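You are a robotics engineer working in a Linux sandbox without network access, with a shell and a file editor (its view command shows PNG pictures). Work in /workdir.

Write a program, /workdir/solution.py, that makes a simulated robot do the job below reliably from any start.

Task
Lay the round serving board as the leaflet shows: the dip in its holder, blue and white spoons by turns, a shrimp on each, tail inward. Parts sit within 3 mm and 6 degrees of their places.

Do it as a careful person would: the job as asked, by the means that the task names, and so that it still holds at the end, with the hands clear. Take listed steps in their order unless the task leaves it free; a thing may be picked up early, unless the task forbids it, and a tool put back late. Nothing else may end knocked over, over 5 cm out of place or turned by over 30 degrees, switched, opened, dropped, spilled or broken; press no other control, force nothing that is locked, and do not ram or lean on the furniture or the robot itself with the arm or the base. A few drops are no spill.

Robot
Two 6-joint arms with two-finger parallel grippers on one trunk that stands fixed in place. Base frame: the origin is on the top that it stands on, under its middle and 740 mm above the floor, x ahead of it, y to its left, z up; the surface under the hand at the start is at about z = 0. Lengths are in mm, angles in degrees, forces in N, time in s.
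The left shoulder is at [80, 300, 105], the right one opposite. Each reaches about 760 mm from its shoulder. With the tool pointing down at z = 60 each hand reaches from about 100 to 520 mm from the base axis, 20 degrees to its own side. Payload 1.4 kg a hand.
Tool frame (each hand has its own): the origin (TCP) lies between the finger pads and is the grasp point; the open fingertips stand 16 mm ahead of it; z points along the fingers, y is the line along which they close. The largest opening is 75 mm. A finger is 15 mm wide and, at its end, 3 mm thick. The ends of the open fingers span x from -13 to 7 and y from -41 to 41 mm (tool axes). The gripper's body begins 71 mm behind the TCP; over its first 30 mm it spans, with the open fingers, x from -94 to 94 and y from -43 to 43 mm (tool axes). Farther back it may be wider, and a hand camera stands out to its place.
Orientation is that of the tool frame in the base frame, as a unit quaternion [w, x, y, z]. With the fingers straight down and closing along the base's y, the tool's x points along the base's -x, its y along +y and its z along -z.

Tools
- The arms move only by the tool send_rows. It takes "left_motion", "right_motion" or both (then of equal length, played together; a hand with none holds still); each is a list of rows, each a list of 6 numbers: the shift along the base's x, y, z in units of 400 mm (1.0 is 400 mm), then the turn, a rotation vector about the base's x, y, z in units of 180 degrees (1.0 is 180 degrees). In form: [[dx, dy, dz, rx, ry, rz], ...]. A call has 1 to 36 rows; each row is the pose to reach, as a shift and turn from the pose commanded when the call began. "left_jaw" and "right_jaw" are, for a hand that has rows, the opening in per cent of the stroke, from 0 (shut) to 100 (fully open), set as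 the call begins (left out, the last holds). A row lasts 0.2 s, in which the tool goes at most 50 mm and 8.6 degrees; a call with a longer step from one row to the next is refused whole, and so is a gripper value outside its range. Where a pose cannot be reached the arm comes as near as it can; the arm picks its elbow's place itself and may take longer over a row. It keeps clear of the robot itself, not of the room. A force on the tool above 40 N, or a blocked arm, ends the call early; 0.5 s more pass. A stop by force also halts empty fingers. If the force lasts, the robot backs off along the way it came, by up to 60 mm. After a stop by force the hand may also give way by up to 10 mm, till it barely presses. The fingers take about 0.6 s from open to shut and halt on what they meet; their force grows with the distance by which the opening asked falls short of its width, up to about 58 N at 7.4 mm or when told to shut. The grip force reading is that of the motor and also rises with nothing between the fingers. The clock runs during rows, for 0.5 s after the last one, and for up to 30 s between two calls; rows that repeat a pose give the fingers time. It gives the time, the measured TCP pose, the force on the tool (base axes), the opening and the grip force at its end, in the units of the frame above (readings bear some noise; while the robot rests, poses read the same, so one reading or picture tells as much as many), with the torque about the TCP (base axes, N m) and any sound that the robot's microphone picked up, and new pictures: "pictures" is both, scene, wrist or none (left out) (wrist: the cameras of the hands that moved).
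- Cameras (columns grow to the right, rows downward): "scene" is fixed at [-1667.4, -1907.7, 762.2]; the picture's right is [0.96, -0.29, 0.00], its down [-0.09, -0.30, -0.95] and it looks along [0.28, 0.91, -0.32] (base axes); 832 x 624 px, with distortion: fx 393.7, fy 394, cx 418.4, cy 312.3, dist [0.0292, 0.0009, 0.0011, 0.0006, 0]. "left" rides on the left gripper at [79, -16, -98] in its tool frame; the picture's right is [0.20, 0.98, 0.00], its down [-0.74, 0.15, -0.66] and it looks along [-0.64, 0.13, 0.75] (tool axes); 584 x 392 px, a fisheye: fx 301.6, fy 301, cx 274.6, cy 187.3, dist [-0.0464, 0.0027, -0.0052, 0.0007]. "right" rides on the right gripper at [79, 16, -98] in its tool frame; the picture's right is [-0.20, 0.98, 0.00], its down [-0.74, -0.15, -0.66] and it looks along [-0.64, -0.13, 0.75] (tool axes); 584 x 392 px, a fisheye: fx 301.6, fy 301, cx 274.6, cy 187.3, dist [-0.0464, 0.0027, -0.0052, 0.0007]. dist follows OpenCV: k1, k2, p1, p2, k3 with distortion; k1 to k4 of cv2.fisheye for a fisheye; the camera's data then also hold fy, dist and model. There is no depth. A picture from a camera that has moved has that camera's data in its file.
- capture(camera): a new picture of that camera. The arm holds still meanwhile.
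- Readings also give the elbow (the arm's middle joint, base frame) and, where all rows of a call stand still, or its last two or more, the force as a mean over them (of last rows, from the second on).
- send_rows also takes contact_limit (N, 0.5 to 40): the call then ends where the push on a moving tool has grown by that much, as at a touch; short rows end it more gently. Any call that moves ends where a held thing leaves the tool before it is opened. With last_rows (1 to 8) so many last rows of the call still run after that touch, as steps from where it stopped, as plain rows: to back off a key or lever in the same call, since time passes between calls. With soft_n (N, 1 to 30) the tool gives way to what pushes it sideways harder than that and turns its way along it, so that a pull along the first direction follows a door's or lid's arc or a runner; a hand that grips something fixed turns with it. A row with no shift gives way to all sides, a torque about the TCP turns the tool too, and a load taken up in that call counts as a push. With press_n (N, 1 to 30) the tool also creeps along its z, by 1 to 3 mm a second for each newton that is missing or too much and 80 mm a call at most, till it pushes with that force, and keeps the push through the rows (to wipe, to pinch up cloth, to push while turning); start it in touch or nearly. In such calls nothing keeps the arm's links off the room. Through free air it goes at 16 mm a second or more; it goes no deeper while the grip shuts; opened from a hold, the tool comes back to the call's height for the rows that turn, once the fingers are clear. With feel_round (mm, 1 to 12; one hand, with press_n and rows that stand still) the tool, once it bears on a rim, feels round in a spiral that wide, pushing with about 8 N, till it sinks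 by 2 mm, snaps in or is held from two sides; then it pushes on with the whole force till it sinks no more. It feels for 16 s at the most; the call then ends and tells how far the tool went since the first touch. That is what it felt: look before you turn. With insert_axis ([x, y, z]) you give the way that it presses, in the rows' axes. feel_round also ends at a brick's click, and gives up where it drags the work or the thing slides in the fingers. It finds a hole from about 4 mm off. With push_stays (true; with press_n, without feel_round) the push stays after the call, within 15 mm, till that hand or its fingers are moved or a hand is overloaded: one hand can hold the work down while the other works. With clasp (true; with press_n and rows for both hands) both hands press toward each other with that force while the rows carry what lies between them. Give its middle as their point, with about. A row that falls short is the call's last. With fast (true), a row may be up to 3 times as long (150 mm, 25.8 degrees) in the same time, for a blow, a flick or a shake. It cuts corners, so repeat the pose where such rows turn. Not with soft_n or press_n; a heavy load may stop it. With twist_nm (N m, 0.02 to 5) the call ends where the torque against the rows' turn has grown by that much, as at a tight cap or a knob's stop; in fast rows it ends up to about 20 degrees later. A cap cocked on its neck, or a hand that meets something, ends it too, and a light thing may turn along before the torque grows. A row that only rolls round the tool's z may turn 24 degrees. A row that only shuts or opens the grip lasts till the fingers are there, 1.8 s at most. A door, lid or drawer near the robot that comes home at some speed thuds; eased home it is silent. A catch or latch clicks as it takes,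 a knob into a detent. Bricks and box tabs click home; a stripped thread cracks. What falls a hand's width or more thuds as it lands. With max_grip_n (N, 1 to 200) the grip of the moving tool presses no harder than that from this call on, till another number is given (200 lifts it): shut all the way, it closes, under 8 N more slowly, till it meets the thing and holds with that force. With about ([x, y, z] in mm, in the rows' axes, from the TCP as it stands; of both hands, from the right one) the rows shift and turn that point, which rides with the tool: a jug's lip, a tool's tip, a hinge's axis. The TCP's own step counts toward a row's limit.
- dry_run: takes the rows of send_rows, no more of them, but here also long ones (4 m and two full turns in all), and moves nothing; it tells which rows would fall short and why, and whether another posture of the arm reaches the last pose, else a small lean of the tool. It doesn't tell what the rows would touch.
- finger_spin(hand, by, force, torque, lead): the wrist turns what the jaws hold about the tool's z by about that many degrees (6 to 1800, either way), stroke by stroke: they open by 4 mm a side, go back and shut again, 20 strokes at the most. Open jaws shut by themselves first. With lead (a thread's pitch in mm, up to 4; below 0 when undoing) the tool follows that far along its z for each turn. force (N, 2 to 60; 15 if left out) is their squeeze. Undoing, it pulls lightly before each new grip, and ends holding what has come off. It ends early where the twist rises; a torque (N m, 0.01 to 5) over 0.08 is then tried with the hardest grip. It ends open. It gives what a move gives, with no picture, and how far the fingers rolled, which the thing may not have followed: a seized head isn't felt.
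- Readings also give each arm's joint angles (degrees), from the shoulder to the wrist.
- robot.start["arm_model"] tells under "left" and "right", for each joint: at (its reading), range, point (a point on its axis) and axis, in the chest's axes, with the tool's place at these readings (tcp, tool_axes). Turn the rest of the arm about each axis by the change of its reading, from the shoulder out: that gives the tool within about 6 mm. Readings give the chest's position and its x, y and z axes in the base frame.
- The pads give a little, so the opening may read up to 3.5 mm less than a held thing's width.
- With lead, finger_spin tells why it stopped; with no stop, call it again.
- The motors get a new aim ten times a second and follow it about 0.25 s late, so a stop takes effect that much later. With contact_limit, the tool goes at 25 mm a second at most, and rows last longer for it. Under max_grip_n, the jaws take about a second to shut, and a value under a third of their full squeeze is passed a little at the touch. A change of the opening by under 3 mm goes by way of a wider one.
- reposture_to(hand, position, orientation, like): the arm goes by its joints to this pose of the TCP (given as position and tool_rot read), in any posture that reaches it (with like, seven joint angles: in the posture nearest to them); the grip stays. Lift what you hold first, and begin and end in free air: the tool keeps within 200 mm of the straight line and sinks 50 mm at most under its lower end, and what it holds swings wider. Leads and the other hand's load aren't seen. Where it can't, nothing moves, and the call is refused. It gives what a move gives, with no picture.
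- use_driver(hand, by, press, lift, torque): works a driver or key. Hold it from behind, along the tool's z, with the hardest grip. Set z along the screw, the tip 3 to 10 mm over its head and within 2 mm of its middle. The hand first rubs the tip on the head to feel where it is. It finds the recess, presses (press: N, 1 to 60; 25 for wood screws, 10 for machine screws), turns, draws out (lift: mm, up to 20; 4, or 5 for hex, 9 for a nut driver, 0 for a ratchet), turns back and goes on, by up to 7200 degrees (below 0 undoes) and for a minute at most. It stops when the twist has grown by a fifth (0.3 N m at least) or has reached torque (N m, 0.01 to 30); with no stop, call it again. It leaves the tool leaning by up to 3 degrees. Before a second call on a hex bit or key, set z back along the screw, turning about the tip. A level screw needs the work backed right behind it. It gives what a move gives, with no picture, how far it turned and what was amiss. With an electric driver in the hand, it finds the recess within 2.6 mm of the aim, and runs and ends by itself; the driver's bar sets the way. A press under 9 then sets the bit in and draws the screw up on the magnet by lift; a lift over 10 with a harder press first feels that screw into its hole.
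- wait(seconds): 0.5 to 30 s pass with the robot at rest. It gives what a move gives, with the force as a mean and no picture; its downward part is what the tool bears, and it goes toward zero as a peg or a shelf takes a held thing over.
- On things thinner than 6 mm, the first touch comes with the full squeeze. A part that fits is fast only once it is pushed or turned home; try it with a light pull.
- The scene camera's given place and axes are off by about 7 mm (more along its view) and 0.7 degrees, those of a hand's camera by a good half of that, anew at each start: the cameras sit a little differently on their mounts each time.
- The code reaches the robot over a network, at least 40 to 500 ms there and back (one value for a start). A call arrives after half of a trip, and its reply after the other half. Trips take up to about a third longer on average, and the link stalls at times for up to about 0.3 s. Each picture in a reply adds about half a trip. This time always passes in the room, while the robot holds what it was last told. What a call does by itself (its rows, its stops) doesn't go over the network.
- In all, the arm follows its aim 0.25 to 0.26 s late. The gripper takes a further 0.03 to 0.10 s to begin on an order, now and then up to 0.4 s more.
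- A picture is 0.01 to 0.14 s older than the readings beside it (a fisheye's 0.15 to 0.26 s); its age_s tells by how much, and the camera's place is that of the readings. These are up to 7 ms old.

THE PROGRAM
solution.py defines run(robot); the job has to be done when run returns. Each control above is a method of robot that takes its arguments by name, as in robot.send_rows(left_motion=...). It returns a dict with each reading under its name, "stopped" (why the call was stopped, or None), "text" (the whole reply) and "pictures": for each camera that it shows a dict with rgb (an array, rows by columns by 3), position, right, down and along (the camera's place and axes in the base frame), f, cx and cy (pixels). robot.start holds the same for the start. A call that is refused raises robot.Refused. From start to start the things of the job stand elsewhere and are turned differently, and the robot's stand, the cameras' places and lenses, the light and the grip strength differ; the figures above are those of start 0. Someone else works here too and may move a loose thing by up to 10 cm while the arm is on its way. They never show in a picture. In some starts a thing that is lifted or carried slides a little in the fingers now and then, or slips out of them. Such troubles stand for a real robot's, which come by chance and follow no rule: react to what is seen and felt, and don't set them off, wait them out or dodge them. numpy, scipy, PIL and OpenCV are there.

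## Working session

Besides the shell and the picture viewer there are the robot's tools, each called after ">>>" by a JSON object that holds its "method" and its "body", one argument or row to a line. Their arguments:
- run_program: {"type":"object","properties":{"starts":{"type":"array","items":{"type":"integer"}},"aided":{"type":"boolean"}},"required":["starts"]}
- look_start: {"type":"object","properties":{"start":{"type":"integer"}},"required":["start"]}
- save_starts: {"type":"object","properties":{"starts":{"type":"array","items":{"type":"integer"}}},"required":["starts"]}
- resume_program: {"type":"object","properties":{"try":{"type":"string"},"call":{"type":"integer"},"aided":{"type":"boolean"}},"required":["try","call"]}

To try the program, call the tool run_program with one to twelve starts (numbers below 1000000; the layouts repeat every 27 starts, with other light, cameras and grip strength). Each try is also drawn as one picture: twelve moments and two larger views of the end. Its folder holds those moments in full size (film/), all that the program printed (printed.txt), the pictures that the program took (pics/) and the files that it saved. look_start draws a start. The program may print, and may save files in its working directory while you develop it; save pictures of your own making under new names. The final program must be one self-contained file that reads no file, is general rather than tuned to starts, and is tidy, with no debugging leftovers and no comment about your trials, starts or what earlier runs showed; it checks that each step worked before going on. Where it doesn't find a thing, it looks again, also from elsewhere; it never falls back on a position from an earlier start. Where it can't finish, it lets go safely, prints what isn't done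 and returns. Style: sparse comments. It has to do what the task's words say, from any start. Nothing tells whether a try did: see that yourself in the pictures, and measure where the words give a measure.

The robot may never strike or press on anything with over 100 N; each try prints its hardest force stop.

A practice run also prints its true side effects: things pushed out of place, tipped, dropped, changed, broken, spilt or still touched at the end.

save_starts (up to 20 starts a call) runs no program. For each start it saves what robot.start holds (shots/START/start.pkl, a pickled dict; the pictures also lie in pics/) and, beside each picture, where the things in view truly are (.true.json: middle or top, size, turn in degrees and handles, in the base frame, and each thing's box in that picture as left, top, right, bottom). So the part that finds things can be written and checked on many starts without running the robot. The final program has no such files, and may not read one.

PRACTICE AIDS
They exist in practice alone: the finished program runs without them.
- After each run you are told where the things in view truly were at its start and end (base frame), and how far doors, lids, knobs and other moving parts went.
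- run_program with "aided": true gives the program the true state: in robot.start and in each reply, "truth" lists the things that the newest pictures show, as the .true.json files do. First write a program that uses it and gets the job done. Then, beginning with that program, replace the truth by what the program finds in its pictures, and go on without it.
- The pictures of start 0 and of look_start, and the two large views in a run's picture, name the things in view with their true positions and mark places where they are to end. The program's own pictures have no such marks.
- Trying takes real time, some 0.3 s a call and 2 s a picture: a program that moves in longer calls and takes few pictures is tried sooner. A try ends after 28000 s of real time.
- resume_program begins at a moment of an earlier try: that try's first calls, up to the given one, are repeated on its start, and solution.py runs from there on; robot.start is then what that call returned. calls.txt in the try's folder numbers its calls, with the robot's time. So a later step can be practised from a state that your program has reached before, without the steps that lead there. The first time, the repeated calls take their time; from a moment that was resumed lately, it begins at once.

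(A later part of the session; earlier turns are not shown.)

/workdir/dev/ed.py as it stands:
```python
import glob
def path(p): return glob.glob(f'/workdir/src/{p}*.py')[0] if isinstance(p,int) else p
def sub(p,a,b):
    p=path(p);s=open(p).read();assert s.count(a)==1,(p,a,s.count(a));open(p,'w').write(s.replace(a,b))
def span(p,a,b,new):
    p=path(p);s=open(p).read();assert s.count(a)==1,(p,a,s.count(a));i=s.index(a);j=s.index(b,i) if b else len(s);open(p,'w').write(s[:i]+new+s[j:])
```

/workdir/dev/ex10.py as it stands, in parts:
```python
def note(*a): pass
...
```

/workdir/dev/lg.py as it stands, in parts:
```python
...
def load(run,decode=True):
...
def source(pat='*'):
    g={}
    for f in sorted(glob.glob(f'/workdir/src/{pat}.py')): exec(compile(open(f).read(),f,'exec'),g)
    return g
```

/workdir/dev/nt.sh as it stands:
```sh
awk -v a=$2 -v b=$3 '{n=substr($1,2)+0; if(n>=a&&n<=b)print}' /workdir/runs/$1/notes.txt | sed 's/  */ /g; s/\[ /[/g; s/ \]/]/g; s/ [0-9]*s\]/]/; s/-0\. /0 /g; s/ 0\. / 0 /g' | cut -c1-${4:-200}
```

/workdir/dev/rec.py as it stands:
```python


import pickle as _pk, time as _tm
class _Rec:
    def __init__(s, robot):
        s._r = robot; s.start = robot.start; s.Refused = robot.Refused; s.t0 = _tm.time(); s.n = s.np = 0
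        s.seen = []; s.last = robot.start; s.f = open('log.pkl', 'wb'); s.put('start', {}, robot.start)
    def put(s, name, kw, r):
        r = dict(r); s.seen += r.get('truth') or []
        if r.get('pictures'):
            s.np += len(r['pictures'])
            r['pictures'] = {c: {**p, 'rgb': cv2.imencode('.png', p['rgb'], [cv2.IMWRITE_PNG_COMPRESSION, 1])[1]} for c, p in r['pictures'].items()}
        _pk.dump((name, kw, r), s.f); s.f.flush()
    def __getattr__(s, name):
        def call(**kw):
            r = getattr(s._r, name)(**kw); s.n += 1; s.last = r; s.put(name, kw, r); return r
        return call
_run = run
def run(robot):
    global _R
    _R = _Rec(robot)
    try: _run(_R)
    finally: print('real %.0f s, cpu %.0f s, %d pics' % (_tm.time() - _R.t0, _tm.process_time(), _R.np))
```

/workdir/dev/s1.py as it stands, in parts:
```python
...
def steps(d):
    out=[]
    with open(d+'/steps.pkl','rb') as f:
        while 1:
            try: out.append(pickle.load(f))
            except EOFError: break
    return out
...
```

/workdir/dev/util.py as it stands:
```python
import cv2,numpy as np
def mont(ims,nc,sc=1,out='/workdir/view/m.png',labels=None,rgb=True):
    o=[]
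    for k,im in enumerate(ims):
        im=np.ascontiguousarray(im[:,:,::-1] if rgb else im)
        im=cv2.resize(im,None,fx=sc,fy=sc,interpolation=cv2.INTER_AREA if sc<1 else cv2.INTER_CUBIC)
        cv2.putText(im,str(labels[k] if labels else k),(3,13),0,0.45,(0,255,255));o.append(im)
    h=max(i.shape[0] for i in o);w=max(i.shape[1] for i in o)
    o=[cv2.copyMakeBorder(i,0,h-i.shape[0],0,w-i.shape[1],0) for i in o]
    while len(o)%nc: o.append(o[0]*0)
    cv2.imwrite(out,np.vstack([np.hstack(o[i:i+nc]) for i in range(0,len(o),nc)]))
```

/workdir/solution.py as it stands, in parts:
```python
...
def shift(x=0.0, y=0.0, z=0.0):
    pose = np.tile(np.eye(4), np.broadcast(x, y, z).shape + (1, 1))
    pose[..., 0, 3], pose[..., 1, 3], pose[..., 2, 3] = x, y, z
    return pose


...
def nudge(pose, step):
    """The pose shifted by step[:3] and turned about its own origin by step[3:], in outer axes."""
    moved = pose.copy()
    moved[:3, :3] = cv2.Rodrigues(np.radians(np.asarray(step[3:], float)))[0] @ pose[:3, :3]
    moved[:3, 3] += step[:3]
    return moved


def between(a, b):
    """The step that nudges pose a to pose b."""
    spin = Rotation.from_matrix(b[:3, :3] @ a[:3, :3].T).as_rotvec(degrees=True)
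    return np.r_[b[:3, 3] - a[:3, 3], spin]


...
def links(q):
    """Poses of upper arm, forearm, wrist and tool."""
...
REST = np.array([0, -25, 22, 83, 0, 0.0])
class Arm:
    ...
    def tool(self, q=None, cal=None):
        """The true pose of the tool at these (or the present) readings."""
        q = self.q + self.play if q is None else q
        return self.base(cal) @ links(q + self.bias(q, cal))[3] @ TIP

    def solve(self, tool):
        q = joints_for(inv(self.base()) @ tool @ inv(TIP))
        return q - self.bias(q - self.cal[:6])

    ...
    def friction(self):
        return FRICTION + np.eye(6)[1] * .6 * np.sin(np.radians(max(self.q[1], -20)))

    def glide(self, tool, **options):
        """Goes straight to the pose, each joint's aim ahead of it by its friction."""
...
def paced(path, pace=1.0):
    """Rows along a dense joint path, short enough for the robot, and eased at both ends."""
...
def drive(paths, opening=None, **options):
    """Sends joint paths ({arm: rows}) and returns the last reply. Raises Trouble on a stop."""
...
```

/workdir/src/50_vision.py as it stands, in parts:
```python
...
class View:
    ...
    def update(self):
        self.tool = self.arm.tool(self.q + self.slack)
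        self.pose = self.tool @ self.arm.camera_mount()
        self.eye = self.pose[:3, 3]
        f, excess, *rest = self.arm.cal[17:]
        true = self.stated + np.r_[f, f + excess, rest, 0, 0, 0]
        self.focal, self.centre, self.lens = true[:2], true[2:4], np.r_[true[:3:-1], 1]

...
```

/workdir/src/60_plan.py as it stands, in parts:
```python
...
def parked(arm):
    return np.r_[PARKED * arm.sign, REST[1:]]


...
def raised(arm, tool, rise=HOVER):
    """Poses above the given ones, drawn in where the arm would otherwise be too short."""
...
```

View /workdir/start0/pics/000_left.png

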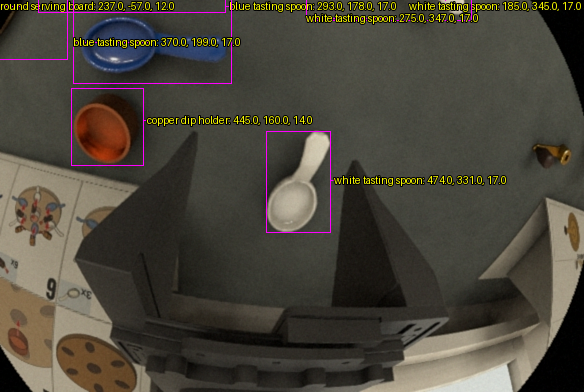

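```bash
cd /workdir && sh dev/nt.sh 017_start3 270 500 170 | head -110
```

```text
[270] closed 42.9 0.97 [0.1 0.1 1.1 0 -0.5 0.8] est-true [6.1 -1.7 0.8] yaw -0.4 tilt 0.3/0 z [0.0, 34.0]
[272] gauge 42.9 0.97 0.97 [0 0 0.1 -0.1 0.1 -0.] | err [-0.1 2.4 -1.] yaw -0.7 true tilt 0 z [57.0, 92.0]
[272] deliver 5 [374.8 180. 20.] [-22.4 18.5 11.5 54. -0.8 14.6]
[274] gauge 42.9 0.66 0.66 [-0.1 -0.1 0 -0.2 0.2 -0.1] 0.46 [0.1 0.6 0.1 0.2 -0.1 0.2] | err [1. 0.2 -1.7] yaw -0.2 true tilt 1 z [77.0, 113.0]
[276] gauge 42.9 0.74 0.75 [-0.5 0.2 0.5 0.1 0 -0.] 0.25 [0.6 0.1 0.2 0.1 -0.1 -0.] | err [0.8 -0.6 -1.6] yaw -1.0 true tilt 1 z [28.0, 64.0]
[276] miss [1.3 -0.3 -7.5 -0.1 -0.2 0.]
[278] gauge 42.9 0.8 0.79 [-0.4 0.2 0.4 0.3 0 0.] 0.24 [0.3 -0.1 0.2 0.1 -0.1 0.1] | err [-0.1 0 -2.] yaw -1.1 true tilt 1 z [20.0, 57.0]
[278] miss [0.5 0.1 -0.4 -0.4 -0.9 0.]
[282] set 1 [-3. 1.2 0 -0.1 0.4 -0.2] | err [-1.6 1.6 2.9] yaw -0.2 true tilt 0 z [17.0, 51.0]
[290] inspect holder 0 0.93 [1.1 0.5 -0.4 0.9 -0.9 0.] | err [-0.4 -0.3 -0.4] yaw 0.0 true tilt 0 z [17.0, 45.0]
[290] inspect dip 0 0.99 [1.3 0.3 -0.2 -0.3 0.3 0.] | err [-0.9 0 -0.7] yaw 0.0 true tilt 0 z [28.0, 69.0]
[290] inspect blue spoon 0 0.95 [0.2 0.3 -3.3 -0.1 0.6 0.7] | err [-0.3 0 -0.6] yaw -0.3 true tilt 0 z [17.0, 51.0]
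[290] inspect blue spoon 2 0.96 [-0.3 -0.6 -2.3 -0.1 1.4 -1.] | err [-1.5 0 0.1] yaw -0.0 true tilt 0 z [17.0, 51.0]
[290] inspect blue spoon 4 0.93 [-0.2 -0.1 -1.7 -1.9 1.6 -0.6] | err [-0.6 0.4 0.6] yaw -0.7 true tilt 0 z [17.0, 51.0]
[290] inspect white spoon 1 0.94 [0.4 -0.1 -3.1 -0.8 0.7 1.5] | err [-1.1 0 -0.4] yaw -0.5 true tilt 0 z [17.0, 51.0]
[290] inspect white spoon 3 0.8 [1.3 0.6 -3.7 -0.4 0.2 -0.2] | err [-0.6 -0.4 -0.8] yaw -0.2 true tilt 0 z [17.0, 51.0]
[290] inspect white spoon 5 0.96 [-0.9 -0.6 -3.8 -0.2 0.5 0.] | err [0. -0.1 -1.] yaw 0.0 true tilt 0 z [17.0, 51.0]
[290] plan shrimp [257.8 -14.3 16.6] seat 4 [1.1 inf]
[290] fetch left [0 0 -8.] [-56.1 25.9 4.2 55.7 5.5 -43.9]
[292] locate 0.94 [1.1 -0.2 0.3 0 0 0.5] est-true [6.4 0.9 -0.2] yaw 0.2 tilt 0.0/0 z [4.0, 33.0]
[294] locate 0.89 [0.1 0.2 0 0 0 -0.2] est-true [6.5 1.1 -0.1] yaw 0.0 tilt 0.0/0 z [4.0, 33.0]
[294] miss 25 [-1. -0.3 0.5 -0.1 -0.3 -0.5]
[296] locate 0.92 [-0.2 -0.1 0.1 0 0 0.2] est-true [6.3 0.9 -0.1] yaw 0.3 tilt 0.0/0 z [4.0, 33.0]
[296] miss 0 [-0.7 -0.8 1.8 -0.2 -0.3 -0.1]
[298] locate 0.9 [0.1 0 0 0 0 -0.2] est-true [6.4 0.9 -0.1] yaw 0.1 tilt 0.0/0 z [4.0, 33.0]
[298] miss 0 [-0.4 -0.7 2. -0.1 -0.4 -0.3]
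[300] locate 0.87 [0.1 0.1 0 0 0 0.3] est-true [6.5 1. -0.1] yaw 0.4 tilt 0.1/0 z [4.0, 33.0]
[300] miss 0 [0.1 -0.4 1.4 0 -0.5 0.5]
[302] closed 25.6 0.85 [0.1 0.1 1.5 0 -0.6 0.] est-true [6.6 0.7 -0.1] yaw -0.1 tilt 0.1/0 z [4.0, 33.0]
[304] gauge 25.6 0.81 0.87 [0.2 0.2 -0.3 -1.7 0.1 0.4] | err [-1.1 -1.2 -1.] yaw -0.6 true tilt 0 z [62.0, 91.0]
[304] deliver 4 [287.1 138.8 40.] [-38.8 5.3 26. 56.3 -6.2 57.2]
[306] gauge 25.6 0.83 0.83 [0.1 -0.2 -0.1 -0.2 2.2 0.6] 0.24 [0.1 -0.4 -0.3 -0.2 0.1 -0.] | err [-1.1 0.2 -0.9] yaw -0.0 true tilt 0 z [86.0, 116.0]
[308] gauge 25.6 0.72 0.74 [0. 0.1 0.4 -0.2 0.9 0.2] 0.28 [0.1 -0.1 -0.1 -0.1 0.1 -0.1] | err [-0.2 -0.1 -0.9] yaw 0.0 true tilt 0 z [39.0, 68.0]
[308] miss [1.3 0.6 -11.6 0 0 -0.]
[310] gauge 25.6 0.72 0.75 [0.2 0 -0.2 0.3 2.1 0.7] 0.29 [-0.3 -0.4 -0.3 -0.1 0.1 0.1] | err [-0.3 -0.2 -0.7] yaw -0.2 true tilt 1 z [32.0, 62.0]
[310] miss [-0.5 0.7 -5.6 -0.6 -0.4 0.2]
[312] gauge 25.6 0.71 0.75 [0. -0.1 -1.4 1.3 1.5 0.2] 0.28 [0.4 -0.1 -0.2 -0.1 0.1 -0.1] | err [-0.6 -0.2 -1.5] yaw -0.0 true tilt 2 z [27.0, 58.0]
[312] miss [-0.4 0.6 -0.7 -1.1 -1.1 0.]
[317] set 2 [1.2 -0.1 0 0.3 0.1 -0.] | err [2.5 -0.8 -64.4] yaw -0.0 true tilt 1 z [90.0, 120.0]
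[317] plan shrimp [241. -132.7 16.6] seat 5 [1.3 inf]
[317] fetch left [0. 0 -16.] [-67.6 40.5 -18.9 53.5 1.2 -3.8]
[319] locate 0.58 [0.5 -0.7 0.2 0 0 -0.] est-true [3.3 5.2 -0.2] yaw -0.1 tilt 0.0/0 z [4.0, 33.0]
[321] locate 0.46 [0.3 0.4 0 0 0 1.7] est-true [2.3 5.7 -0.2] yaw 1.7 tilt 0.0/1 z [3.0, 33.0]
[321] miss 25 [0.7 -3.7 -11.4 0.2 -0.1 1.5]
[323] locate 0.47 [-0.4 -0.6 0 0. 0 0.6] est-true [3.2 5.8 -0.2] yaw 1.3 tilt 0.0/1 z [3.0, 33.0]
[323] miss 25 [0.7 -3.7 -11.5 0.3 -0.3 1.2]
[325] locate 0.48 [0.3 -0.2 0 0 0. 0.8] est-true [2.8 6.2 -0.2] yaw 1.1 tilt 0.0/1 z [3.0, 33.0]
[325] miss 25 [0.9 -3.5 -11.5 0.4 -0.3 1.2]
[327] locate 0.47 [-0.4 -0.3 0 0 0. 0.2] est-true [2.9 5.6 -0.2] yaw 1.3 tilt 0.0/1 z [3.0, 33.0]
[327] miss 25 [0.6 -3.4 -11.4 0.4 -0.4 0.5]
[329] locate 0.46 [-0.1 -0.3 0 0 0 0.2] est-true [3.1 5.3 -0.2] yaw 1.5 tilt 0.1/1 z [3.0, 33.0]
[329] miss 25 [0.6 -3.4 -11.4 0.5 -0.4 0.5]
[331] locate 0.49 [0.1 -0.3 0 0 0. 0.4] est-true [2.6 5.7 -0.2] yaw 0.9 tilt 0.1/1 z [3.0, 33.0]
[331] miss 25 [0.7 -3.2 -11.4 0.5 -0.4 0.6]
[334] locate 0.47 [-0.4 -0.7 0 0 0 0.3] est-true [1.7 4.6 0.8] yaw 1.2 tilt 0.1/1 z [3.0, 32.0]
[334] miss 0 [0.3 -2.2 -34.8 1.8 0.5 0.5]
[336] locate 0.49 [0.2 -0.8 0 0 0 0.2] est-true [1.7 4.9 -0.2] yaw 1.4 tilt 0.1/1 z [3.0, 32.0]
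[336] miss 0 [0.2 -1.7 -34.9 1.4 0.3 0.4]
[338] locate 0.53 [0.2 -0.7 0 0 0 0.1] est-true [1.5 5.2 -0.2] yaw 0.5 tilt 0.1/1 z [3.0, 33.0]
[338] miss 0 [0 -1. -34.9 1.1 0.1 0.3]
[340] locate 0.52 [0.1 -0.8 0 0 0 0.] est-true [2.2 4.8 -0.2] yaw 0.5 tilt 0.1/1 z [3.0, 33.0]
[340] miss 0 [-0.4 -0.4 -34.9 0.9 -0.1 0.2]
[342] locate 0.53 [0.3 -0.5 0 0 0 0.2] est-true [2. 5.3 -0.2] yaw 0.8 tilt 0.1/1 z [3.0, 33.0]
[342] miss 0 [-0.7 0.4 -34.7 0.7 -0.2 0.4]
[344] locate 0.51 [0.1 -0.6 0 0 0 -0.1] est-true [2.5 5.1 -0.1] yaw 0.7 tilt 0.1/1 z [3.0, 33.0]
[344] miss 0 [-1. 1.1 -34.5 0.3 -0.3 0.1]
[347] closed 25.6 0.52 [-2.7 0.2 -31. 0.4 -0.3 0.5] est-true [2.3 5.3 -0.1] yaw 1.0 tilt 0.1/1 z [3.0, 33.0]
[349] gauge 25.6 0.02 0.09 [0. 0 0. 0 0. 0.] | err [-2.5 3.3 -34.8] yaw 0.6 true tilt 2 z [94.0, 125.0]
[349] deliver 5 [374.7 179.6 40.] [-20.8 10.1 13.5 52.8 -4.3 15.4]
[351] gauge 25.6 0.01 0.01 [0. 0 0. 0 0. 0.] 0.18 [0.1 1.6 0 -0.1 0 0.] | err [-3.5 1.3 -34.8] yaw 0.2 true tilt 1 z [118.0, 148.0]
[353] gauge 25.6 0.01 0.01 [0. 0 0. 0 0. 0.] 0.25 [0.4 0.2 0.3 -0.1 0.1 -0.1] | err [-3.7 1.4 -35.1] yaw 0.7 true tilt 1 z [72.0, 102.0]
[353] miss [0.8 -0.1 -11.3 -0.3 -0.1 0.3]
[355] gauge 25.6 0.02 0.02 [0. 0 0. 0 0. 0.] 0.27 [0 0.2 0.2 -0.1 0.1 -0.1] | err [-4. 0.9 -34.8] yaw 0.8 true tilt 2 z [65.0, 96.0]
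[355] miss [-0.1 0.2 -4.4 -0.6 -1. 0.2]
[357] gauge 25.6 0.02 0.02 [0. 0 0. 0 0. 0.] 0.24 [0.3 -0.5 0.3 -0.1 0.1 0.] | err [-4.6 1.5 -34.8] yaw 0.9 true tilt 2 z [60.0, 92.0]
[357] miss [0.6 -0.4 -0.2 -0.9 -1.6 0.1]
[362] set 2 [0. -0.1 0 0.2 -0.1 -0.6] | err [-0.7 0.3 -0.5] yaw 0.4 true tilt 0 z [27.0, 56.0]
[362] plan shrimp [176.8 -147.8 16.9] seat 3 [1.5 inf]
[362] fetch left [180. 0 -16.] [-74.7 41.7 -21.7 61.8 -13.6 56.4]
[364] locate 0.83 [-0.1 -1.2 0.4 0 0 0.] est-true [2.8 -5.4 0.2] yaw -0.4 tilt 0.0/0 z [4.0, 33.0]
[366] locate 0.88 [0.7 -0.4 0.1 0 0 0.2] est-true [2.9 -6.2 0.3] yaw -0.3 tilt 0.0/0 z [4.0, 33.0]
[366] miss 25 [-2.3 -1.7 0.7 0 0.3 -0.1]
[368] locate 0.81 [0. -0.3 0.2 0 0 0.4] est-true [2.6 -6.5 0.5] yaw 0.2 tilt 0.0/0 z [4.0, 33.0]
[368] miss 0 [-1.9 -1.8 0.3 -0.2 0.1 0.5]
[370] locate 0.81 [0. 0.1 0.1 0 0 0.1] est-true [2.7 -6.6 0.6] yaw 0.3 tilt 0.0/0 z [4.0, 33.0]
[370] miss 0 [-1. -1.6 0.8 -0.2 -0.2 0.1]
[372] closed 25.6 0.75 [-1.5 -0.3 1.1 -0.3 0.1 -0.2] est-true [2.9 -6.5 -0.4] yaw 0.0 tilt 0.1/1 z [4.0, 33.0]
[374] gauge 25.6 0.87 0.87 [-0.2 -0.3 -0.4 -0.8 -0.1 0.1] | err [-0.9 -2. -1.8] yaw -0.4 true tilt 1 z [61.0, 91.0]
[374] deliver 3 [205.9 193.7 40.4] [-38.6 -21.6 48.4 57.5 14. -61.7]
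[376] gauge 25.6 0.73 0.75 [0.2 -0.1 -0.1 0.8 0.6 0.3] 0.1 [0.8 0.8 0.8 0 -0.2 -0.] | err [1.1 0.2 -1.1] yaw -0.1 true tilt 1 z [87.0, 118.0]
[378] gauge 25.6 0.76 0.78 [0.1 0 -0.1 0.8 0.3 0.2] 0.15 [-0.4 0.2 0.8 -0.1 0 0.2] | err [1.4 0.3 -2.2] yaw -0.2 true tilt 1 z [39.0, 68.0]
[378] miss [0.9 0.2 -11.3 -0.2 -0.1 0.2]
[380] gauge 25.6 0.82 0.8 [0.1 -0.1 0 -1.3 -0.3 -0.3] 0.12 [0.1 -0.2 -0.7 -0.1 0.4 -0.1] | err [0.4 0.5 -1.] yaw -0.8 true tilt 1 z [32.0, 62.0]
[380] miss [0.7 0.2 -5.6 -1.3 -0.8 -0.2]
[382] gauge 25.6 0.77 0.79 [0.3 0.2 -0.3 0.7 -0.2 -0.1] 0.12 [-0.5 -0.2 0.7 -0.2 0 -0.2] | err [1.5 0.3 -1.5] yaw -0.6 true tilt 2 z [27.0, 58.0]
[382] miss [-1.3 0.6 -0.2 -2.1 -1.9 -0.3]
[384] gauge 25.6 0.85 0.85 [0.2 0.2 -0.3 0.5 -0.5 -0.2] 0.09 [1.6 2.6 -0.5 0.1 0.2 1.1] | err [0.2 -1.7 -0.5] yaw -1.1 true tilt 2 z [26.0, 58.0]
[384] miss [1.7 1.1 -1.2 -2. -1.9 1.1]
[386] gauge 25.6 0.85 0.85 [0.1 0 -0.4 2.5 -1.2 0.3] 0.06 [0.4 0.2 -1.2 0.2 0.3 0.1] | err [-0.5 -2.6 -0.8] yaw -1.3 true tilt 2 z [27.0, 57.0]
[386] miss [2.4 1.1 -0.9 -2. -2. 0.3]
[388] gauge 25.6 0.85 0.81 [0.1 0 -0.4 2.4 -1.3 0.3] 0.06 [0.2 0.2 -1.1 0.3 0.3 0.2] | err [-1.4 -2.7 -0.9] yaw -1.2 true tilt 2 z [27.0, 56.0]
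[388] miss [2.3 1. -0.8 -2. -1.9 0.2]
[390] gauge 25.6 0.82 0.81 [0.2 0.2 -0.2 2.2 -0.8 0.1] 0.06 [-0.1 -0.1 -1.3 0.2 0.4 0.1] | err [-1.3 -2.7 -0.9] yaw -1.2 true tilt 2 z [27.0, 56.0]
[390] miss [2.3 0.9 -0.8 -2. -1.8 0.2]
[392] gauge 25.6 0.84 0.83 [0.1 0.1 -0.3 2.1 -1.1 0.1] 0.06 [0.6 -0.7 -0.7 0 0.3 -0.1] | err [-1.4 -2.2 -1.3] yaw -1.1 true tilt 2 z [27.0, 57.0]
[392] miss [2.3 0.4 -0.3 -2.3 -1.7 0.1]
[394] gauge 25.6 0.81 0.83 [0.1 0.1 -0.4 2.4 -1.2 0.2] 0.06 [-0.1 0 -0.7 0 0.3 0.1] | err [-1.2 -2.2 -1.4] yaw -1.2 true tilt 2 z [27.0, 57.0]
[394] miss [2.2 0.4 -0.2 -2.3 -1.7 0.2]
[396] gauge 25.6 0.81 0.85 [0.2 0.2 -0.4 2. -1.3 0.] 0.06 [0.2 0.3 -0.7 0.1 0.3 0.1] | err [-1.1 -2.4 -1.3] yaw -1.2 true tilt 2 z [27.0, 57.0]
[396] miss [2.1 0.4 -0.3 -2.3 -1.6 0.2]
```

```bash
cd /workdir && cat dev/ex10.py dev/lg.py; cat > dev/ex11.py <<'E'

def _step(self, held, miss):
    poses = self.tool(self.q + .1 * np.eye(7, 6, -1)) @ held
    slope = np.stack([between(poses[0], pose) for pose in poses[1:]], 1) / .1
    scale, ease = np.array([.3, .3, .5, .9, .9, .5]), np.array([.15, .5, .2, .7, .7, 1.5])
    gain = slope * ease / scale[:, None]
    return ease * np.linalg.solve(gain.T @ gain + np.eye(6), gain.T @ (miss / scale))
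def variant(arm, miss, v):
    step = _step(arm, np.eye(4), miss); q0 = arm.q; f = arm.friction()
    if v == 0:
        rows = np.where(abs(step) < .35, q0 + np.outer([1, 0, 0], 4.6 * step), q0 + step + np.outer([1, 1, 0], .9 * f * np.sign(step)))
    else:
        lead = .9 * f * step / (abs(step) + .14)
        rows = q0 + step + arm.trim * (v >= 2) + np.outer([1, 1, 1] if v < 3 else [1.2, 1.2, .3], lead)
    drive({arm: rows}); q1 = arm.q
    drive({arm: [arm.aim]})
    note('step', arm.side, v, q0, step, rows[-1] - q0, q1 - q0, arm.q - q0, miss)
    arm.trim = np.clip(arm.trim + .5 * (q0 + step - arm.q), -.8, .8)
def run(robot):
    import time
    arms = [Arm(robot, s) for s in ('left', 'right')]
    rng = np.random.default_rng(int(abs(robot.start['left_position'][2]) * 10))
    drive({a: paced(np.linspace(a.aim, REST, 40)) for a in arms})
    P = [(10, -14, 25, 70, 5, 25), (0, 12, -5, 75, -10, -30), (20, 28, -28, 70, 8, 60), (5, 40, -45, 65, -15, 0), (15, -25, 45, 45, 20, -28), (0, 0, 10, 70, 0, 80)]
    for k, q in enumerate(P):
        arm = arms[(k + int(rng.integers(2))) % 2]
        drive({arm: paced(np.linspace(arm.aim, q, 40))})
        base = arm.tool(np.array(q, float))
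        for v in rng.permutation(4):
            arm.glide(raised(arm, base, 30)); arm.glide(base); arm.trim = np.zeros(6)
            target = nudge(base, rng.normal(0, [1, 1, 1, .3, .3, .7]))
            for i in range(6):
                if i == 3: target = shift(z=-4) @ target
                variant(arm, between(arm.tool(), target), v); time.sleep(.3)
                note('m', k, v, i, *between(arm.tool(), target))
E
cat src/[1-6]0*.py dev/ex11.py dev/notes.py dev/rec.py > solution.py && python - <<'E'
import sys;sys.path.insert(0,'/workdir/dev')
from lg import *
G=source('[1-6]0*');globals().update(G)
for q in [(10, -14, 25, 70, 5, 25), (0, 12, -5, 75, -10, -30), (20, 28, -28, 70, 8, 60), (5, 40, -45, 65, -15, 0), (15, -25, 45, 45, 20, -28), (0, 0, 10, 70, 0, 80)]: print(links(q)[3][:3,3]+[60,300,105])
E
```

```text
def note(*a): pass
def run(robot):
    import pickle
    arms=[Arm(robot,s) for s in('left','right')];out=[];rng=np.random.default_rng(1)
    drive({a:paced(np.linspace(a.aim,REST,40)) for a in arms})
    for P in([-25,22,83,0,0],[-25,45,35,15,40],[5,0,70,-20,-60],[30,-30,70,10,20],[48,-52,60,0,0]):
        drive({a:paced(np.linspace(a.aim,np.r_[95*a.sign,P],40)) for a in arms})
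        for i in range(50):
            paths={};rec=[]
            for a in arms:
                away=a.q-np.r_[95*a.sign,P]
                A=rng.uniform(0,1.7,6)*np.where(rng.random(6)<.5+away/4,-1,1)*(rng.random(6)<[.3,.8,.3,.8,.8,.8])*(1+.4*np.eye(6)[1]);kind=rng.integers(1,4,6)
                paths[a]=a.q+A*(np.arange(3)[:,None]<kind);rec.append((a,a.q.copy(),a.aim-a.q,A,kind))
            drive(paths)
            out+=[(q,lead,A,kind,a.q-q) for a,q,lead,A,kind in rec]
        pickle.dump(out,open('pulse.pkl','wb'))
import pickle,cv2,numpy as np,glob,sys,time
sys.path.insert(0,'/workdir/dev')
from util import mont
np.set_printoptions(precision=2,suppress=True,linewidth=200)
def load(run,decode=True):
    L=[];f=open(f'/workdir/runs/{run}/log.pkl','rb')
    while True:
        try: n,k,r=pickle.load(f)
        except Exception: break
        if decode:
            for p in (r.get('pictures') or {}).values(): p['rgb']=cv2.imdecode(p['rgb'],1)
        L.append((n,k,r))
    return L
def source(pat='*'):
    g={}
    for f in sorted(glob.glob(f'/workdir/src/{pat}.py')): exec(compile(open(f).read(),f,'exec'),g)
    return g
[257.07 368.28 131.95]
[380.2  249.46 155.95]
[460.24 510.46 171.27]
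[569.57 301.38 163.16]
[266.93 394.23  85.33]
[365.9  343.33 147.57]
```

```bash
cd /workdir && python - <<'E'
import sys;sys.path.insert(0,'dev')
from ed import *
sub('dev/ex11.py',"        drive({arm: paced(np.linspace(arm.aim, q, 40))})\n","        q = np.r_[95 * arm.sign, q[1:]]\n        drive({arm: paced(np.linspace(arm.aim, q, 40))})\n")
sub('dev/ex11.py',"    P = [","    drive({a: paced(np.linspace(a.aim, parked(a), 40)) for a in arms})\n    P = [")
E
cat src/[1-6]0*.py dev/ex11.py dev/notes.py dev/rec.py > solution.py && python -m py_compile solution.py && echo ok
```

```text
ok
```

>>> {"method": "run_program", "body": {
  "starts": [0,3,7,10],
  "aided": true
}}

```text
start 0: the program ran to its end; ended at 440 s after 344 calls; force stops 0; side effects: none; picture: runs/019_start0/film.png
truly, at the start (base frame, mm): round serving board middle [237.0, -57.0, 12.0], turned -82.0 degrees; blue tasting spoon middle [164.0, 173.0, 17.0], turned 151.0 degrees; baked kataifi shrimp middle [216.0, -312.0, 18.0], turned -82.0 degrees; white tasting spoon middle [185.0, 345.0, 17.0], turned -95.0 degrees; baked kataifi shrimp middle [223.0, -408.0, 18.0], turned -91.0 degrees; blue tasting spoon middle [293.0, 178.0, 17.0], turned 81.0 degrees; baked kataifi shrimp middle [324.0, -337.0, 18.0], turned -175.0 degrees; white tasting spoon middle [275.0, 347.0, 17.0], turned 74.0 degrees; baked kataifi shrimp middle [305.0, -608.0, 14.0], turned 46.0 degrees; blue tasting spoon middle [370.0, 199.0, 17.0], turned 94.0 degrees; baked kataifi shrimp middle [463.0, -434.0, 14.0], turned 117.0 degrees; white tasting spoon middle [474.0, 331.0, 17.0], turned 179.0 degrees; baked kataifi shrimp middle [339.0, -402.0, 18.0], turned -90.0 degrees; copper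 dip holder middle [445.0, 160.0, 14.0], turned -90.0 degrees; pepper dip cup middle [436.0, -187.0, 21.0], turned -168.0 degrees; aluminium oven tray middle [278.0, -358.0, 6.0], turned -87.0 degrees
truly, at the end (base frame, mm): round serving board middle [237.0, -57.0, 12.0], turned -82.0 degrees; blue tasting spoon middle [164.0, 173.0, 17.0], turned 151.0 degrees; baked kataifi shrimp middle [216.0, -312.0, 18.0], turned -82.0 degrees; white tasting spoon middle [185.0, 345.0, 17.0], turned -95.0 degrees; baked kataifi shrimp middle [223.0, -408.0, 18.0], turned -91.0 degrees; blue tasting spoon middle [293.0, 178.0, 17.0], turned 81.0 degrees; white tasting spoon middle [275.0, 347.0, 17.0], turned 74.0 degrees; baked kataifi shrimp middle [305.0, -608.0, 14.0], turned 46.0 degrees; blue tasting spoon middle [370.0, 199.0, 17.0], turned 94.0 degrees; baked kataifi shrimp middle [463.0, -434.0, 14.0], turned 117.0 degrees; white tasting spoon middle [474.0, 331.0, 17.0], turned 179.0 degrees; baked kataifi shrimp middle [339.0, -402.0, 18.0], turned -90.0 degrees; copper dip holder middle [445.0, 160.0, 14.0], turned -90.0 degrees; pepper dip cup middle [436.0, -187.0, 21.0], turned -168.0 degrees; domed brass lid middle [240.0, 650.0, 12.0], turned -90.0 degrees; spacer sleeve middle [125.0, -830.0, 31.0], turned -90.0 degrees
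real 273 s, cpu 2 s, 3 pics

start 3: the program ran to its end; ended at 444 s after 344 calls; force stops 0; side effects: none; picture: runs/019_start3/film.png
truly, at the start (base frame, mm): round serving board middle [288.0, 236.0, 12.0], turned -95.0 degrees; blue tasting spoon middle [167.0, 519.0, 17.0], turned -105.0 degrees; baked kataifi shrimp middle [123.0, -50.0, 18.0], turned 12.0 degrees; white tasting spoon middle [162.0, 739.0, 17.0], turned 25.0 degrees; baked kataifi shrimp middle [162.0, -158.0, 18.0], turned 50.0 degrees; blue tasting spoon middle [263.0, 462.0, 17.0], turned 86.0 degrees; baked kataifi shrimp middle [239.0, -12.0, 18.0], turned -10.0 degrees; white tasting spoon middle [249.0, 600.0, 17.0], turned 88.0 degrees; baked kataifi shrimp middle [229.0, -121.0, 18.0], turned -62.0 degrees; blue tasting spoon middle [417.0, 478.0, 17.0], turned 113.0 degrees; baked kataifi shrimp middle [397.0, -77.0, 14.0], turned 123.0 degrees; white tasting spoon middle [343.0, 638.0, 17.0], turned -86.0 degrees; baked kataifi shrimp middle [505.0, -87.0, 14.0], turned 80.0 degrees; copper dip holder middle [579.0, 513.0, 14.0], turned -26.0 degrees; pepper dip cup middle [430.0, 50.0, 21.0], turned 1.0 degrees; leaflet middle [599.0, 230.0, 133.0], turned -90.0 degrees
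truly, at the end (base frame, mm): round serving board middle [288.0, 236.0, 12.0], turned -95.0 degrees; blue tasting spoon middle [167.0, 519.0, 17.0], turned -105.0 degrees; baked kataifi shrimp middle [123.0, -50.0, 18.0], turned 12.0 degrees; white tasting spoon middle [162.0, 739.0, 17.0], turned 25.0 degrees; baked kataifi shrimp middle [162.0, -158.0, 18.0], turned 50.0 degrees; blue tasting spoon middle [263.0, 462.0, 17.0], turned 86.0 degrees; baked kataifi shrimp middle [239.0, -12.0, 18.0], turned -10.0 degrees; white tasting spoon middle [249.0, 600.0, 17.0], turned 88.0 degrees; baked kataifi shrimp middle [229.0, -121.0, 18.0], turned -62.0 degrees; blue tasting spoon middle [417.0, 478.0, 17.0], turned 113.0 degrees; baked kataifi shrimp middle [397.0, -77.0, 14.0], turned 123.0 degrees; white tasting spoon middle [343.0, 638.0, 17.0], turned -86.0 degrees; baked kataifi shrimp middle [505.0, -87.0, 14.0], turned 80.0 degrees; copper dip holder middle [579.0, 513.0, 14.0], turned -26.0 degrees; pepper dip cup middle [430.0, 50.0, 21.0], turned 1.0 degrees; spacer sleeve middle [85.0, -585.0, 31.0], turned -90.0 degrees
real 275 s, cpu 2 s, 3 pics

start 7: the program ran to its end; ended at 532 s after 344 calls; force stops 0; side effects: none; picture: runs/019_start7/film.png
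truly, at the start (base frame, mm): round serving board middle [275.0, -377.0, 12.0], turned -87.0 degrees; baked kataifi shrimp middle [45.0, -536.0, 14.0], turned -132.0 degrees; white tasting spoon middle [190.0, 118.0, 17.0], turned -161.0 degrees; baked kataifi shrimp middle [66.0, -693.0, 14.0], turned -99.0 degrees; blue tasting spoon middle [303.0, -104.0, 17.0], turned 88.0 degrees; baked kataifi shrimp middle [286.0, -646.0, 18.0], turned -96.0 degrees; white tasting spoon middle [292.0, 41.0, 17.0], turned 92.0 degrees; baked kataifi shrimp middle [284.0, -742.0, 18.0], turned -87.0 degrees; blue tasting spoon middle [404.0, -153.0, 17.0], turned 85.0 degrees; baked kataifi shrimp middle [259.0, -553.0, 14.0], turned -171.0 degrees; white tasting spoon middle [428.0, -8.0, 17.0], turned -160.0 degrees; baked kataifi shrimp middle [357.0, -723.0, 18.0], turned 82.0 degrees; copper dip holder middle [485.0, -149.0, 14.0], turned -162.0 degrees; pepper dip cup middle [450.0, -621.0, 21.0], turned -121.0 degrees; brass crank middle [367.0, 338.0, 17.0], turned -78.0 degrees; domed brass lid middle [240.0, 350.0, 12.0], turned -90.0 degrees
truly, at the end (base frame, mm): round serving board middle [275.0, -377.0, 12.0], turned -87.0 degrees; blue tasting spoon middle [184.0, -155.0, 17.0], turned -159.0 degrees; baked kataifi shrimp middle [45.0, -536.0, 14.0], turned -132.0 degrees; white tasting spoon middle [190.0, 118.0, 17.0], turned -161.0 degrees; baked kataifi shrimp middle [66.0, -693.0, 14.0], turned -99.0 degrees; blue tasting spoon middle [303.0, -104.0, 17.0], turned 88.0 degrees; baked kataifi shrimp middle [286.0, -646.0, 18.0], turned -96.0 degrees; white tasting spoon middle [292.0, 41.0, 17.0], turned 92.0 degrees; baked kataifi shrimp middle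 [284.0, -742.0, 18.0], turned -87.0 degrees; blue tasting spoon middle [404.0, -153.0, 17.0], turned 85.0 degrees; baked kataifi shrimp middle [259.0, -553.0, 14.0], turned -171.0 degrees; white tasting spoon middle [428.0, -8.0, 17.0], turned -160.0 degrees; baked kataifi shrimp middle [357.0, -723.0, 18.0], turned 82.0 degrees; copper dip holder middle [485.0, -149.0, 14.0], turned -162.0 degrees; pepper dip cup middle [450.0, -621.0, 21.0], turned -121.0 degrees; aluminium oven tray middle [285.0, -695.0, 6.0], turned -90.0 degrees
real 302 s, cpu 2 s, 3 pics

start 10: the program ran to its end; ended at 531 s after 344 calls; force stops 0; side effects: none; picture: runs/019_start10/film.png
truly, at the start (base frame, mm): round serving board middle [292.0, 20.0, 12.0], turned 60.0 degrees; blue tasting spoon middle [202.0, 303.0, 17.0], turned 82.0 degrees; baked kataifi shrimp middle [211.0, -239.0, 18.0], turned -86.0 degrees; white tasting spoon middle [181.0, 539.0, 17.0], turned 164.0 degrees; baked kataifi shrimp middle [212.0, -335.0, 18.0], turned -95.0 degrees; blue tasting spoon middle [281.0, 305.0, 17.0], turned 94.0 degrees; baked kataifi shrimp middle [285.0, -230.0, 18.0], turned -124.0 degrees; white tasting spoon middle [302.0, 451.0, 17.0], turned 83.0 degrees; baked kataifi shrimp middle [268.0, -336.0, 18.0], turned -88.0 degrees; blue tasting spoon middle [361.0, 302.0, 17.0], turned 93.0 degrees; baked kataifi shrimp middle [428.0, -304.0, 14.0], turned 87.0 degrees; white tasting spoon middle [423.0, 478.0, 17.0], turned -6.0 degrees; baked kataifi shrimp middle [411.0, -431.0, 14.0], turned -15.0 degrees; copper dip holder middle [493.0, 347.0, 14.0], turned -66.0 degrees; pepper dip cup middle [531.0, -249.0, 21.0], turned 74.0 degrees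; aluminium oven tray middle [270.0, -288.0, 6.0], turned -91.0 degrees
truly, at the end (base frame, mm): round serving board middle [292.0, 20.0, 12.0], turned 60.0 degrees; blue tasting spoon middle [202.0, 303.0, 17.0], turned 82.0 degrees; baked kataifi shrimp middle [211.0, -239.0, 18.0], turned -86.0 degrees; white tasting spoon middle [181.0, 539.0, 17.0], turned 164.0 degrees; baked kataifi shrimp middle [212.0, -335.0, 18.0], turned -95.0 degrees; blue tasting spoon middle [281.0, 305.0, 17.0], turned 94.0 degrees; baked kataifi shrimp middle [285.0, -230.0, 18.0], turned -124.0 degrees; white tasting spoon middle [302.0, 451.0, 17.0], turned 83.0 degrees; blue tasting spoon middle [361.0, 302.0, 17.0], turned 93.0 degrees; white tasting spoon middle [423.0, 478.0, 17.0], turned -6.0 degrees; baked kataifi shrimp middle [411.0, -431.0, 14.0], turned -15.0 degrees; copper dip holder middle [493.0, 347.0, 14.0], turned -66.0 degrees; pepper dip cup middle [531.0, -249.0, 21.0], turned 74.0 degrees; spacer sleeve middle [125.0, -730.0, 31.0], turned -90.0 degrees; spacer sleeve middle [85.0, -785.0, 31.0], turned -90.0 degrees; copper hot plate middle [280.0, -835.0, 11.0], turned -90.0 degrees
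real 303 s, cpu 2 s, 3 pics
```

```bash
cd /workdir/dev && cat > s7.py <<'E'
from lg import *
M=[];S=[]
for r in glob.glob('/workdir/runs/%s_*'%sys.argv[1]):
    M+=[[float(x) for x in l.split()[3:]] for l in open(r+'/notes.txt')]
    f=open(r+'/steps.pkl','rb')
    while 1:
        try: S.append(pickle.load(f))
        except EOFError: break
M=np.array(M)
for v in range(4):
    print('variant',v)
    for name,val in(('xy',np.hypot(M[:,3],M[:,4])),('z',abs(M[:,5])),('tilt',np.hypot(M[:,6],M[:,7]))):
        print('  ',name,*[np.percentile(val[(M[:,1]==v)&(M[:,2]==i)],[50,90]) for i in range(6)])
    s=[x for x in S if x[2]==v];st=np.array([x[4] for x in s]);m1=np.array([x[6] for x in s]);m=np.array([x[7] for x in s])
    for lo,hi in((0,.04),(.04,.15),(.15,.35),(.35,3)):
        k=(abs(st)>=lo)&(abs(st)<hi);e=np.where(k,(m-st)*np.sign(st),np.nan)
        print('    ',lo,hi,'bias',np.nanmean(e,0),'sd',np.nanstd(e,0))
    print('     creep in look',np.std(m-m1,0))
E
python -W ignore s7.py 019
```

```text
variant 0
   xy [0.58 1.29] [0.57 1.09] [0.44 0.93] [0.42 1.04] [0.48 0.93] [0.36 0.72]
   z [1.09 3.07] [1.03 2.27] [0.89 2.36] [0.59 1.72] [0.42 1.07] [0.46 1.95]
   tilt [0.46 1.08] [0.51 1.19] [0.52 1.27] [0.67 1.36] [0.77 1.38] [0.69 1.39]
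     0 0.04 bias [-0.02 -0.02 -0.06 -0.01 -0.02 -0.02] sd [0.07 0.02 0.25 0.11 0.03 0.03]
     0.04 0.15 bias [-0.09 -0.08 -0.14 -0.04 -0.03 -0.04] sd [0.08 0.04 0.22 0.13 0.08 0.07]
     0.15 0.35 bias [  nan -0.08 -0.04 -0.05 -0.01 -0.07] sd [ nan 0.16 0.13 0.27 0.12 0.11]
     0.35 3 bias [  nan -0.07   nan  0.13  0.04 -0.02] sd [ nan 0.17  nan 0.22 0.15 0.18]
     creep in look [0.03 0.02 0.03 0.02 0.02 0.02]
variant 1
   xy [0.58 1.22] [0.49 1.09] [0.39 1.02] [0.47 0.73] [0.41 0.81] [0.4 0.8]
   z [0.78 1.97] [0.57 1.95] [0.38 1.89] [1.04 2.09] [0.84 2.07] [0.78 1.9 ]
   tilt [0.58 0.92] [0.58 0.92] [0.53 0.94] [0.74 1.39] [0.77 1.54] [0.92 1.54]
     0 0.04 bias [-0.01 -0.02 -0.04 -0.   -0.01 -0.01] sd [0.06 0.04 0.25 0.14 0.04 0.05]
     0.04 0.15 bias [-0.03 -0.05 -0.05 -0.05 -0.03 -0.07] sd [0.09 0.1  0.12 0.12 0.09 0.06]
     0.15 0.35 bias [  nan -0.15 -0.02 -0.03 -0.04 -0.17] sd [ nan 0.12 0.16 0.24 0.2  0.1 ]
     0.35 3 bias [  nan -0.09   nan  0.01 -0.06 -0.23] sd [ nan 0.19  nan 0.24 0.13 0.23]
     creep in look [0.02 0.01 0.02 0.01 0.01 0.02]
variant 2
   xy [0.69 1.49] [0.57 1.15] [0.45 0.82] [0.48 0.96] [0.4  0.58] [0.26 0.68]
   z [0.67 1.62] [0.52 1.4 ] [0.37 1.33] [1.42 2.85] [1.1  1.79] [0.49 1.6 ]
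   tilt [0.36 0.88] [0.42 0.85] [0.42 0.85] [0.62 1.23] [0.77 1.23] [0.78 1.28]
     0 0.04 bias [ 0.   -0.01  0.02 -0.   -0.02 -0.02] sd [0.07 0.02 0.13 0.07 0.04 0.04]
     0.04 0.15 bias [-0.03 -0.05  0.01 -0.02 -0.04 -0.05] sd [0.04 0.09 0.17 0.11 0.09 0.07]
     0.15 0.35 bias [  nan -0.14 -0.05 -0.03 -0.1  -0.1 ] sd [ nan 0.13 0.14 0.2  0.12 0.1 ]
     0.35 3 bias [  nan -0.21   nan -0.03 -0.1  -0.08] sd [ nan 0.18  nan 0.26 0.14 0.2 ]
     creep in look [0.01 0.01 0.01 0.01 0.01 0.01]
variant 3
   xy [0.74 1.16] [0.41 0.89] [0.43 0.8 ] [0.54 0.87] [0.37 0.62] [0.39 0.74]
   z [0.89 2.76] [0.7  1.28] [0.36 0.85] [1.23 2.79] [0.72 1.8 ] [0.44 1.52]
   tilt [0.55 0.88] [0.61 0.91] [0.62 0.91] [0.8  1.42] [0.87 1.49] [0.88 1.46]
     0 0.04 bias [-0.01 -0.01 -0.04  0.02 -0.01  0.  ] sd [0.07 0.03 0.22 0.09 0.04 0.07]
     0.04 0.15 bias [-0.03 -0.05 -0.04 -0.01 -0.03 -0.04] sd [0.07 0.09 0.2  0.15 0.09 0.08]
     0.15 0.35 bias [  nan -0.11 -0.    0.09 -0.04 -0.04] sd [ nan 0.11 0.11 0.29 0.11 0.14]
     0.35 3 bias [  nan -0.17   nan -0.13 -0.05 -0.06] sd [ nan 0.24  nan 0.16 0.11 0.08]
     creep in look [0.04 0.02 0.03 0.02 0.03 0.03]
```

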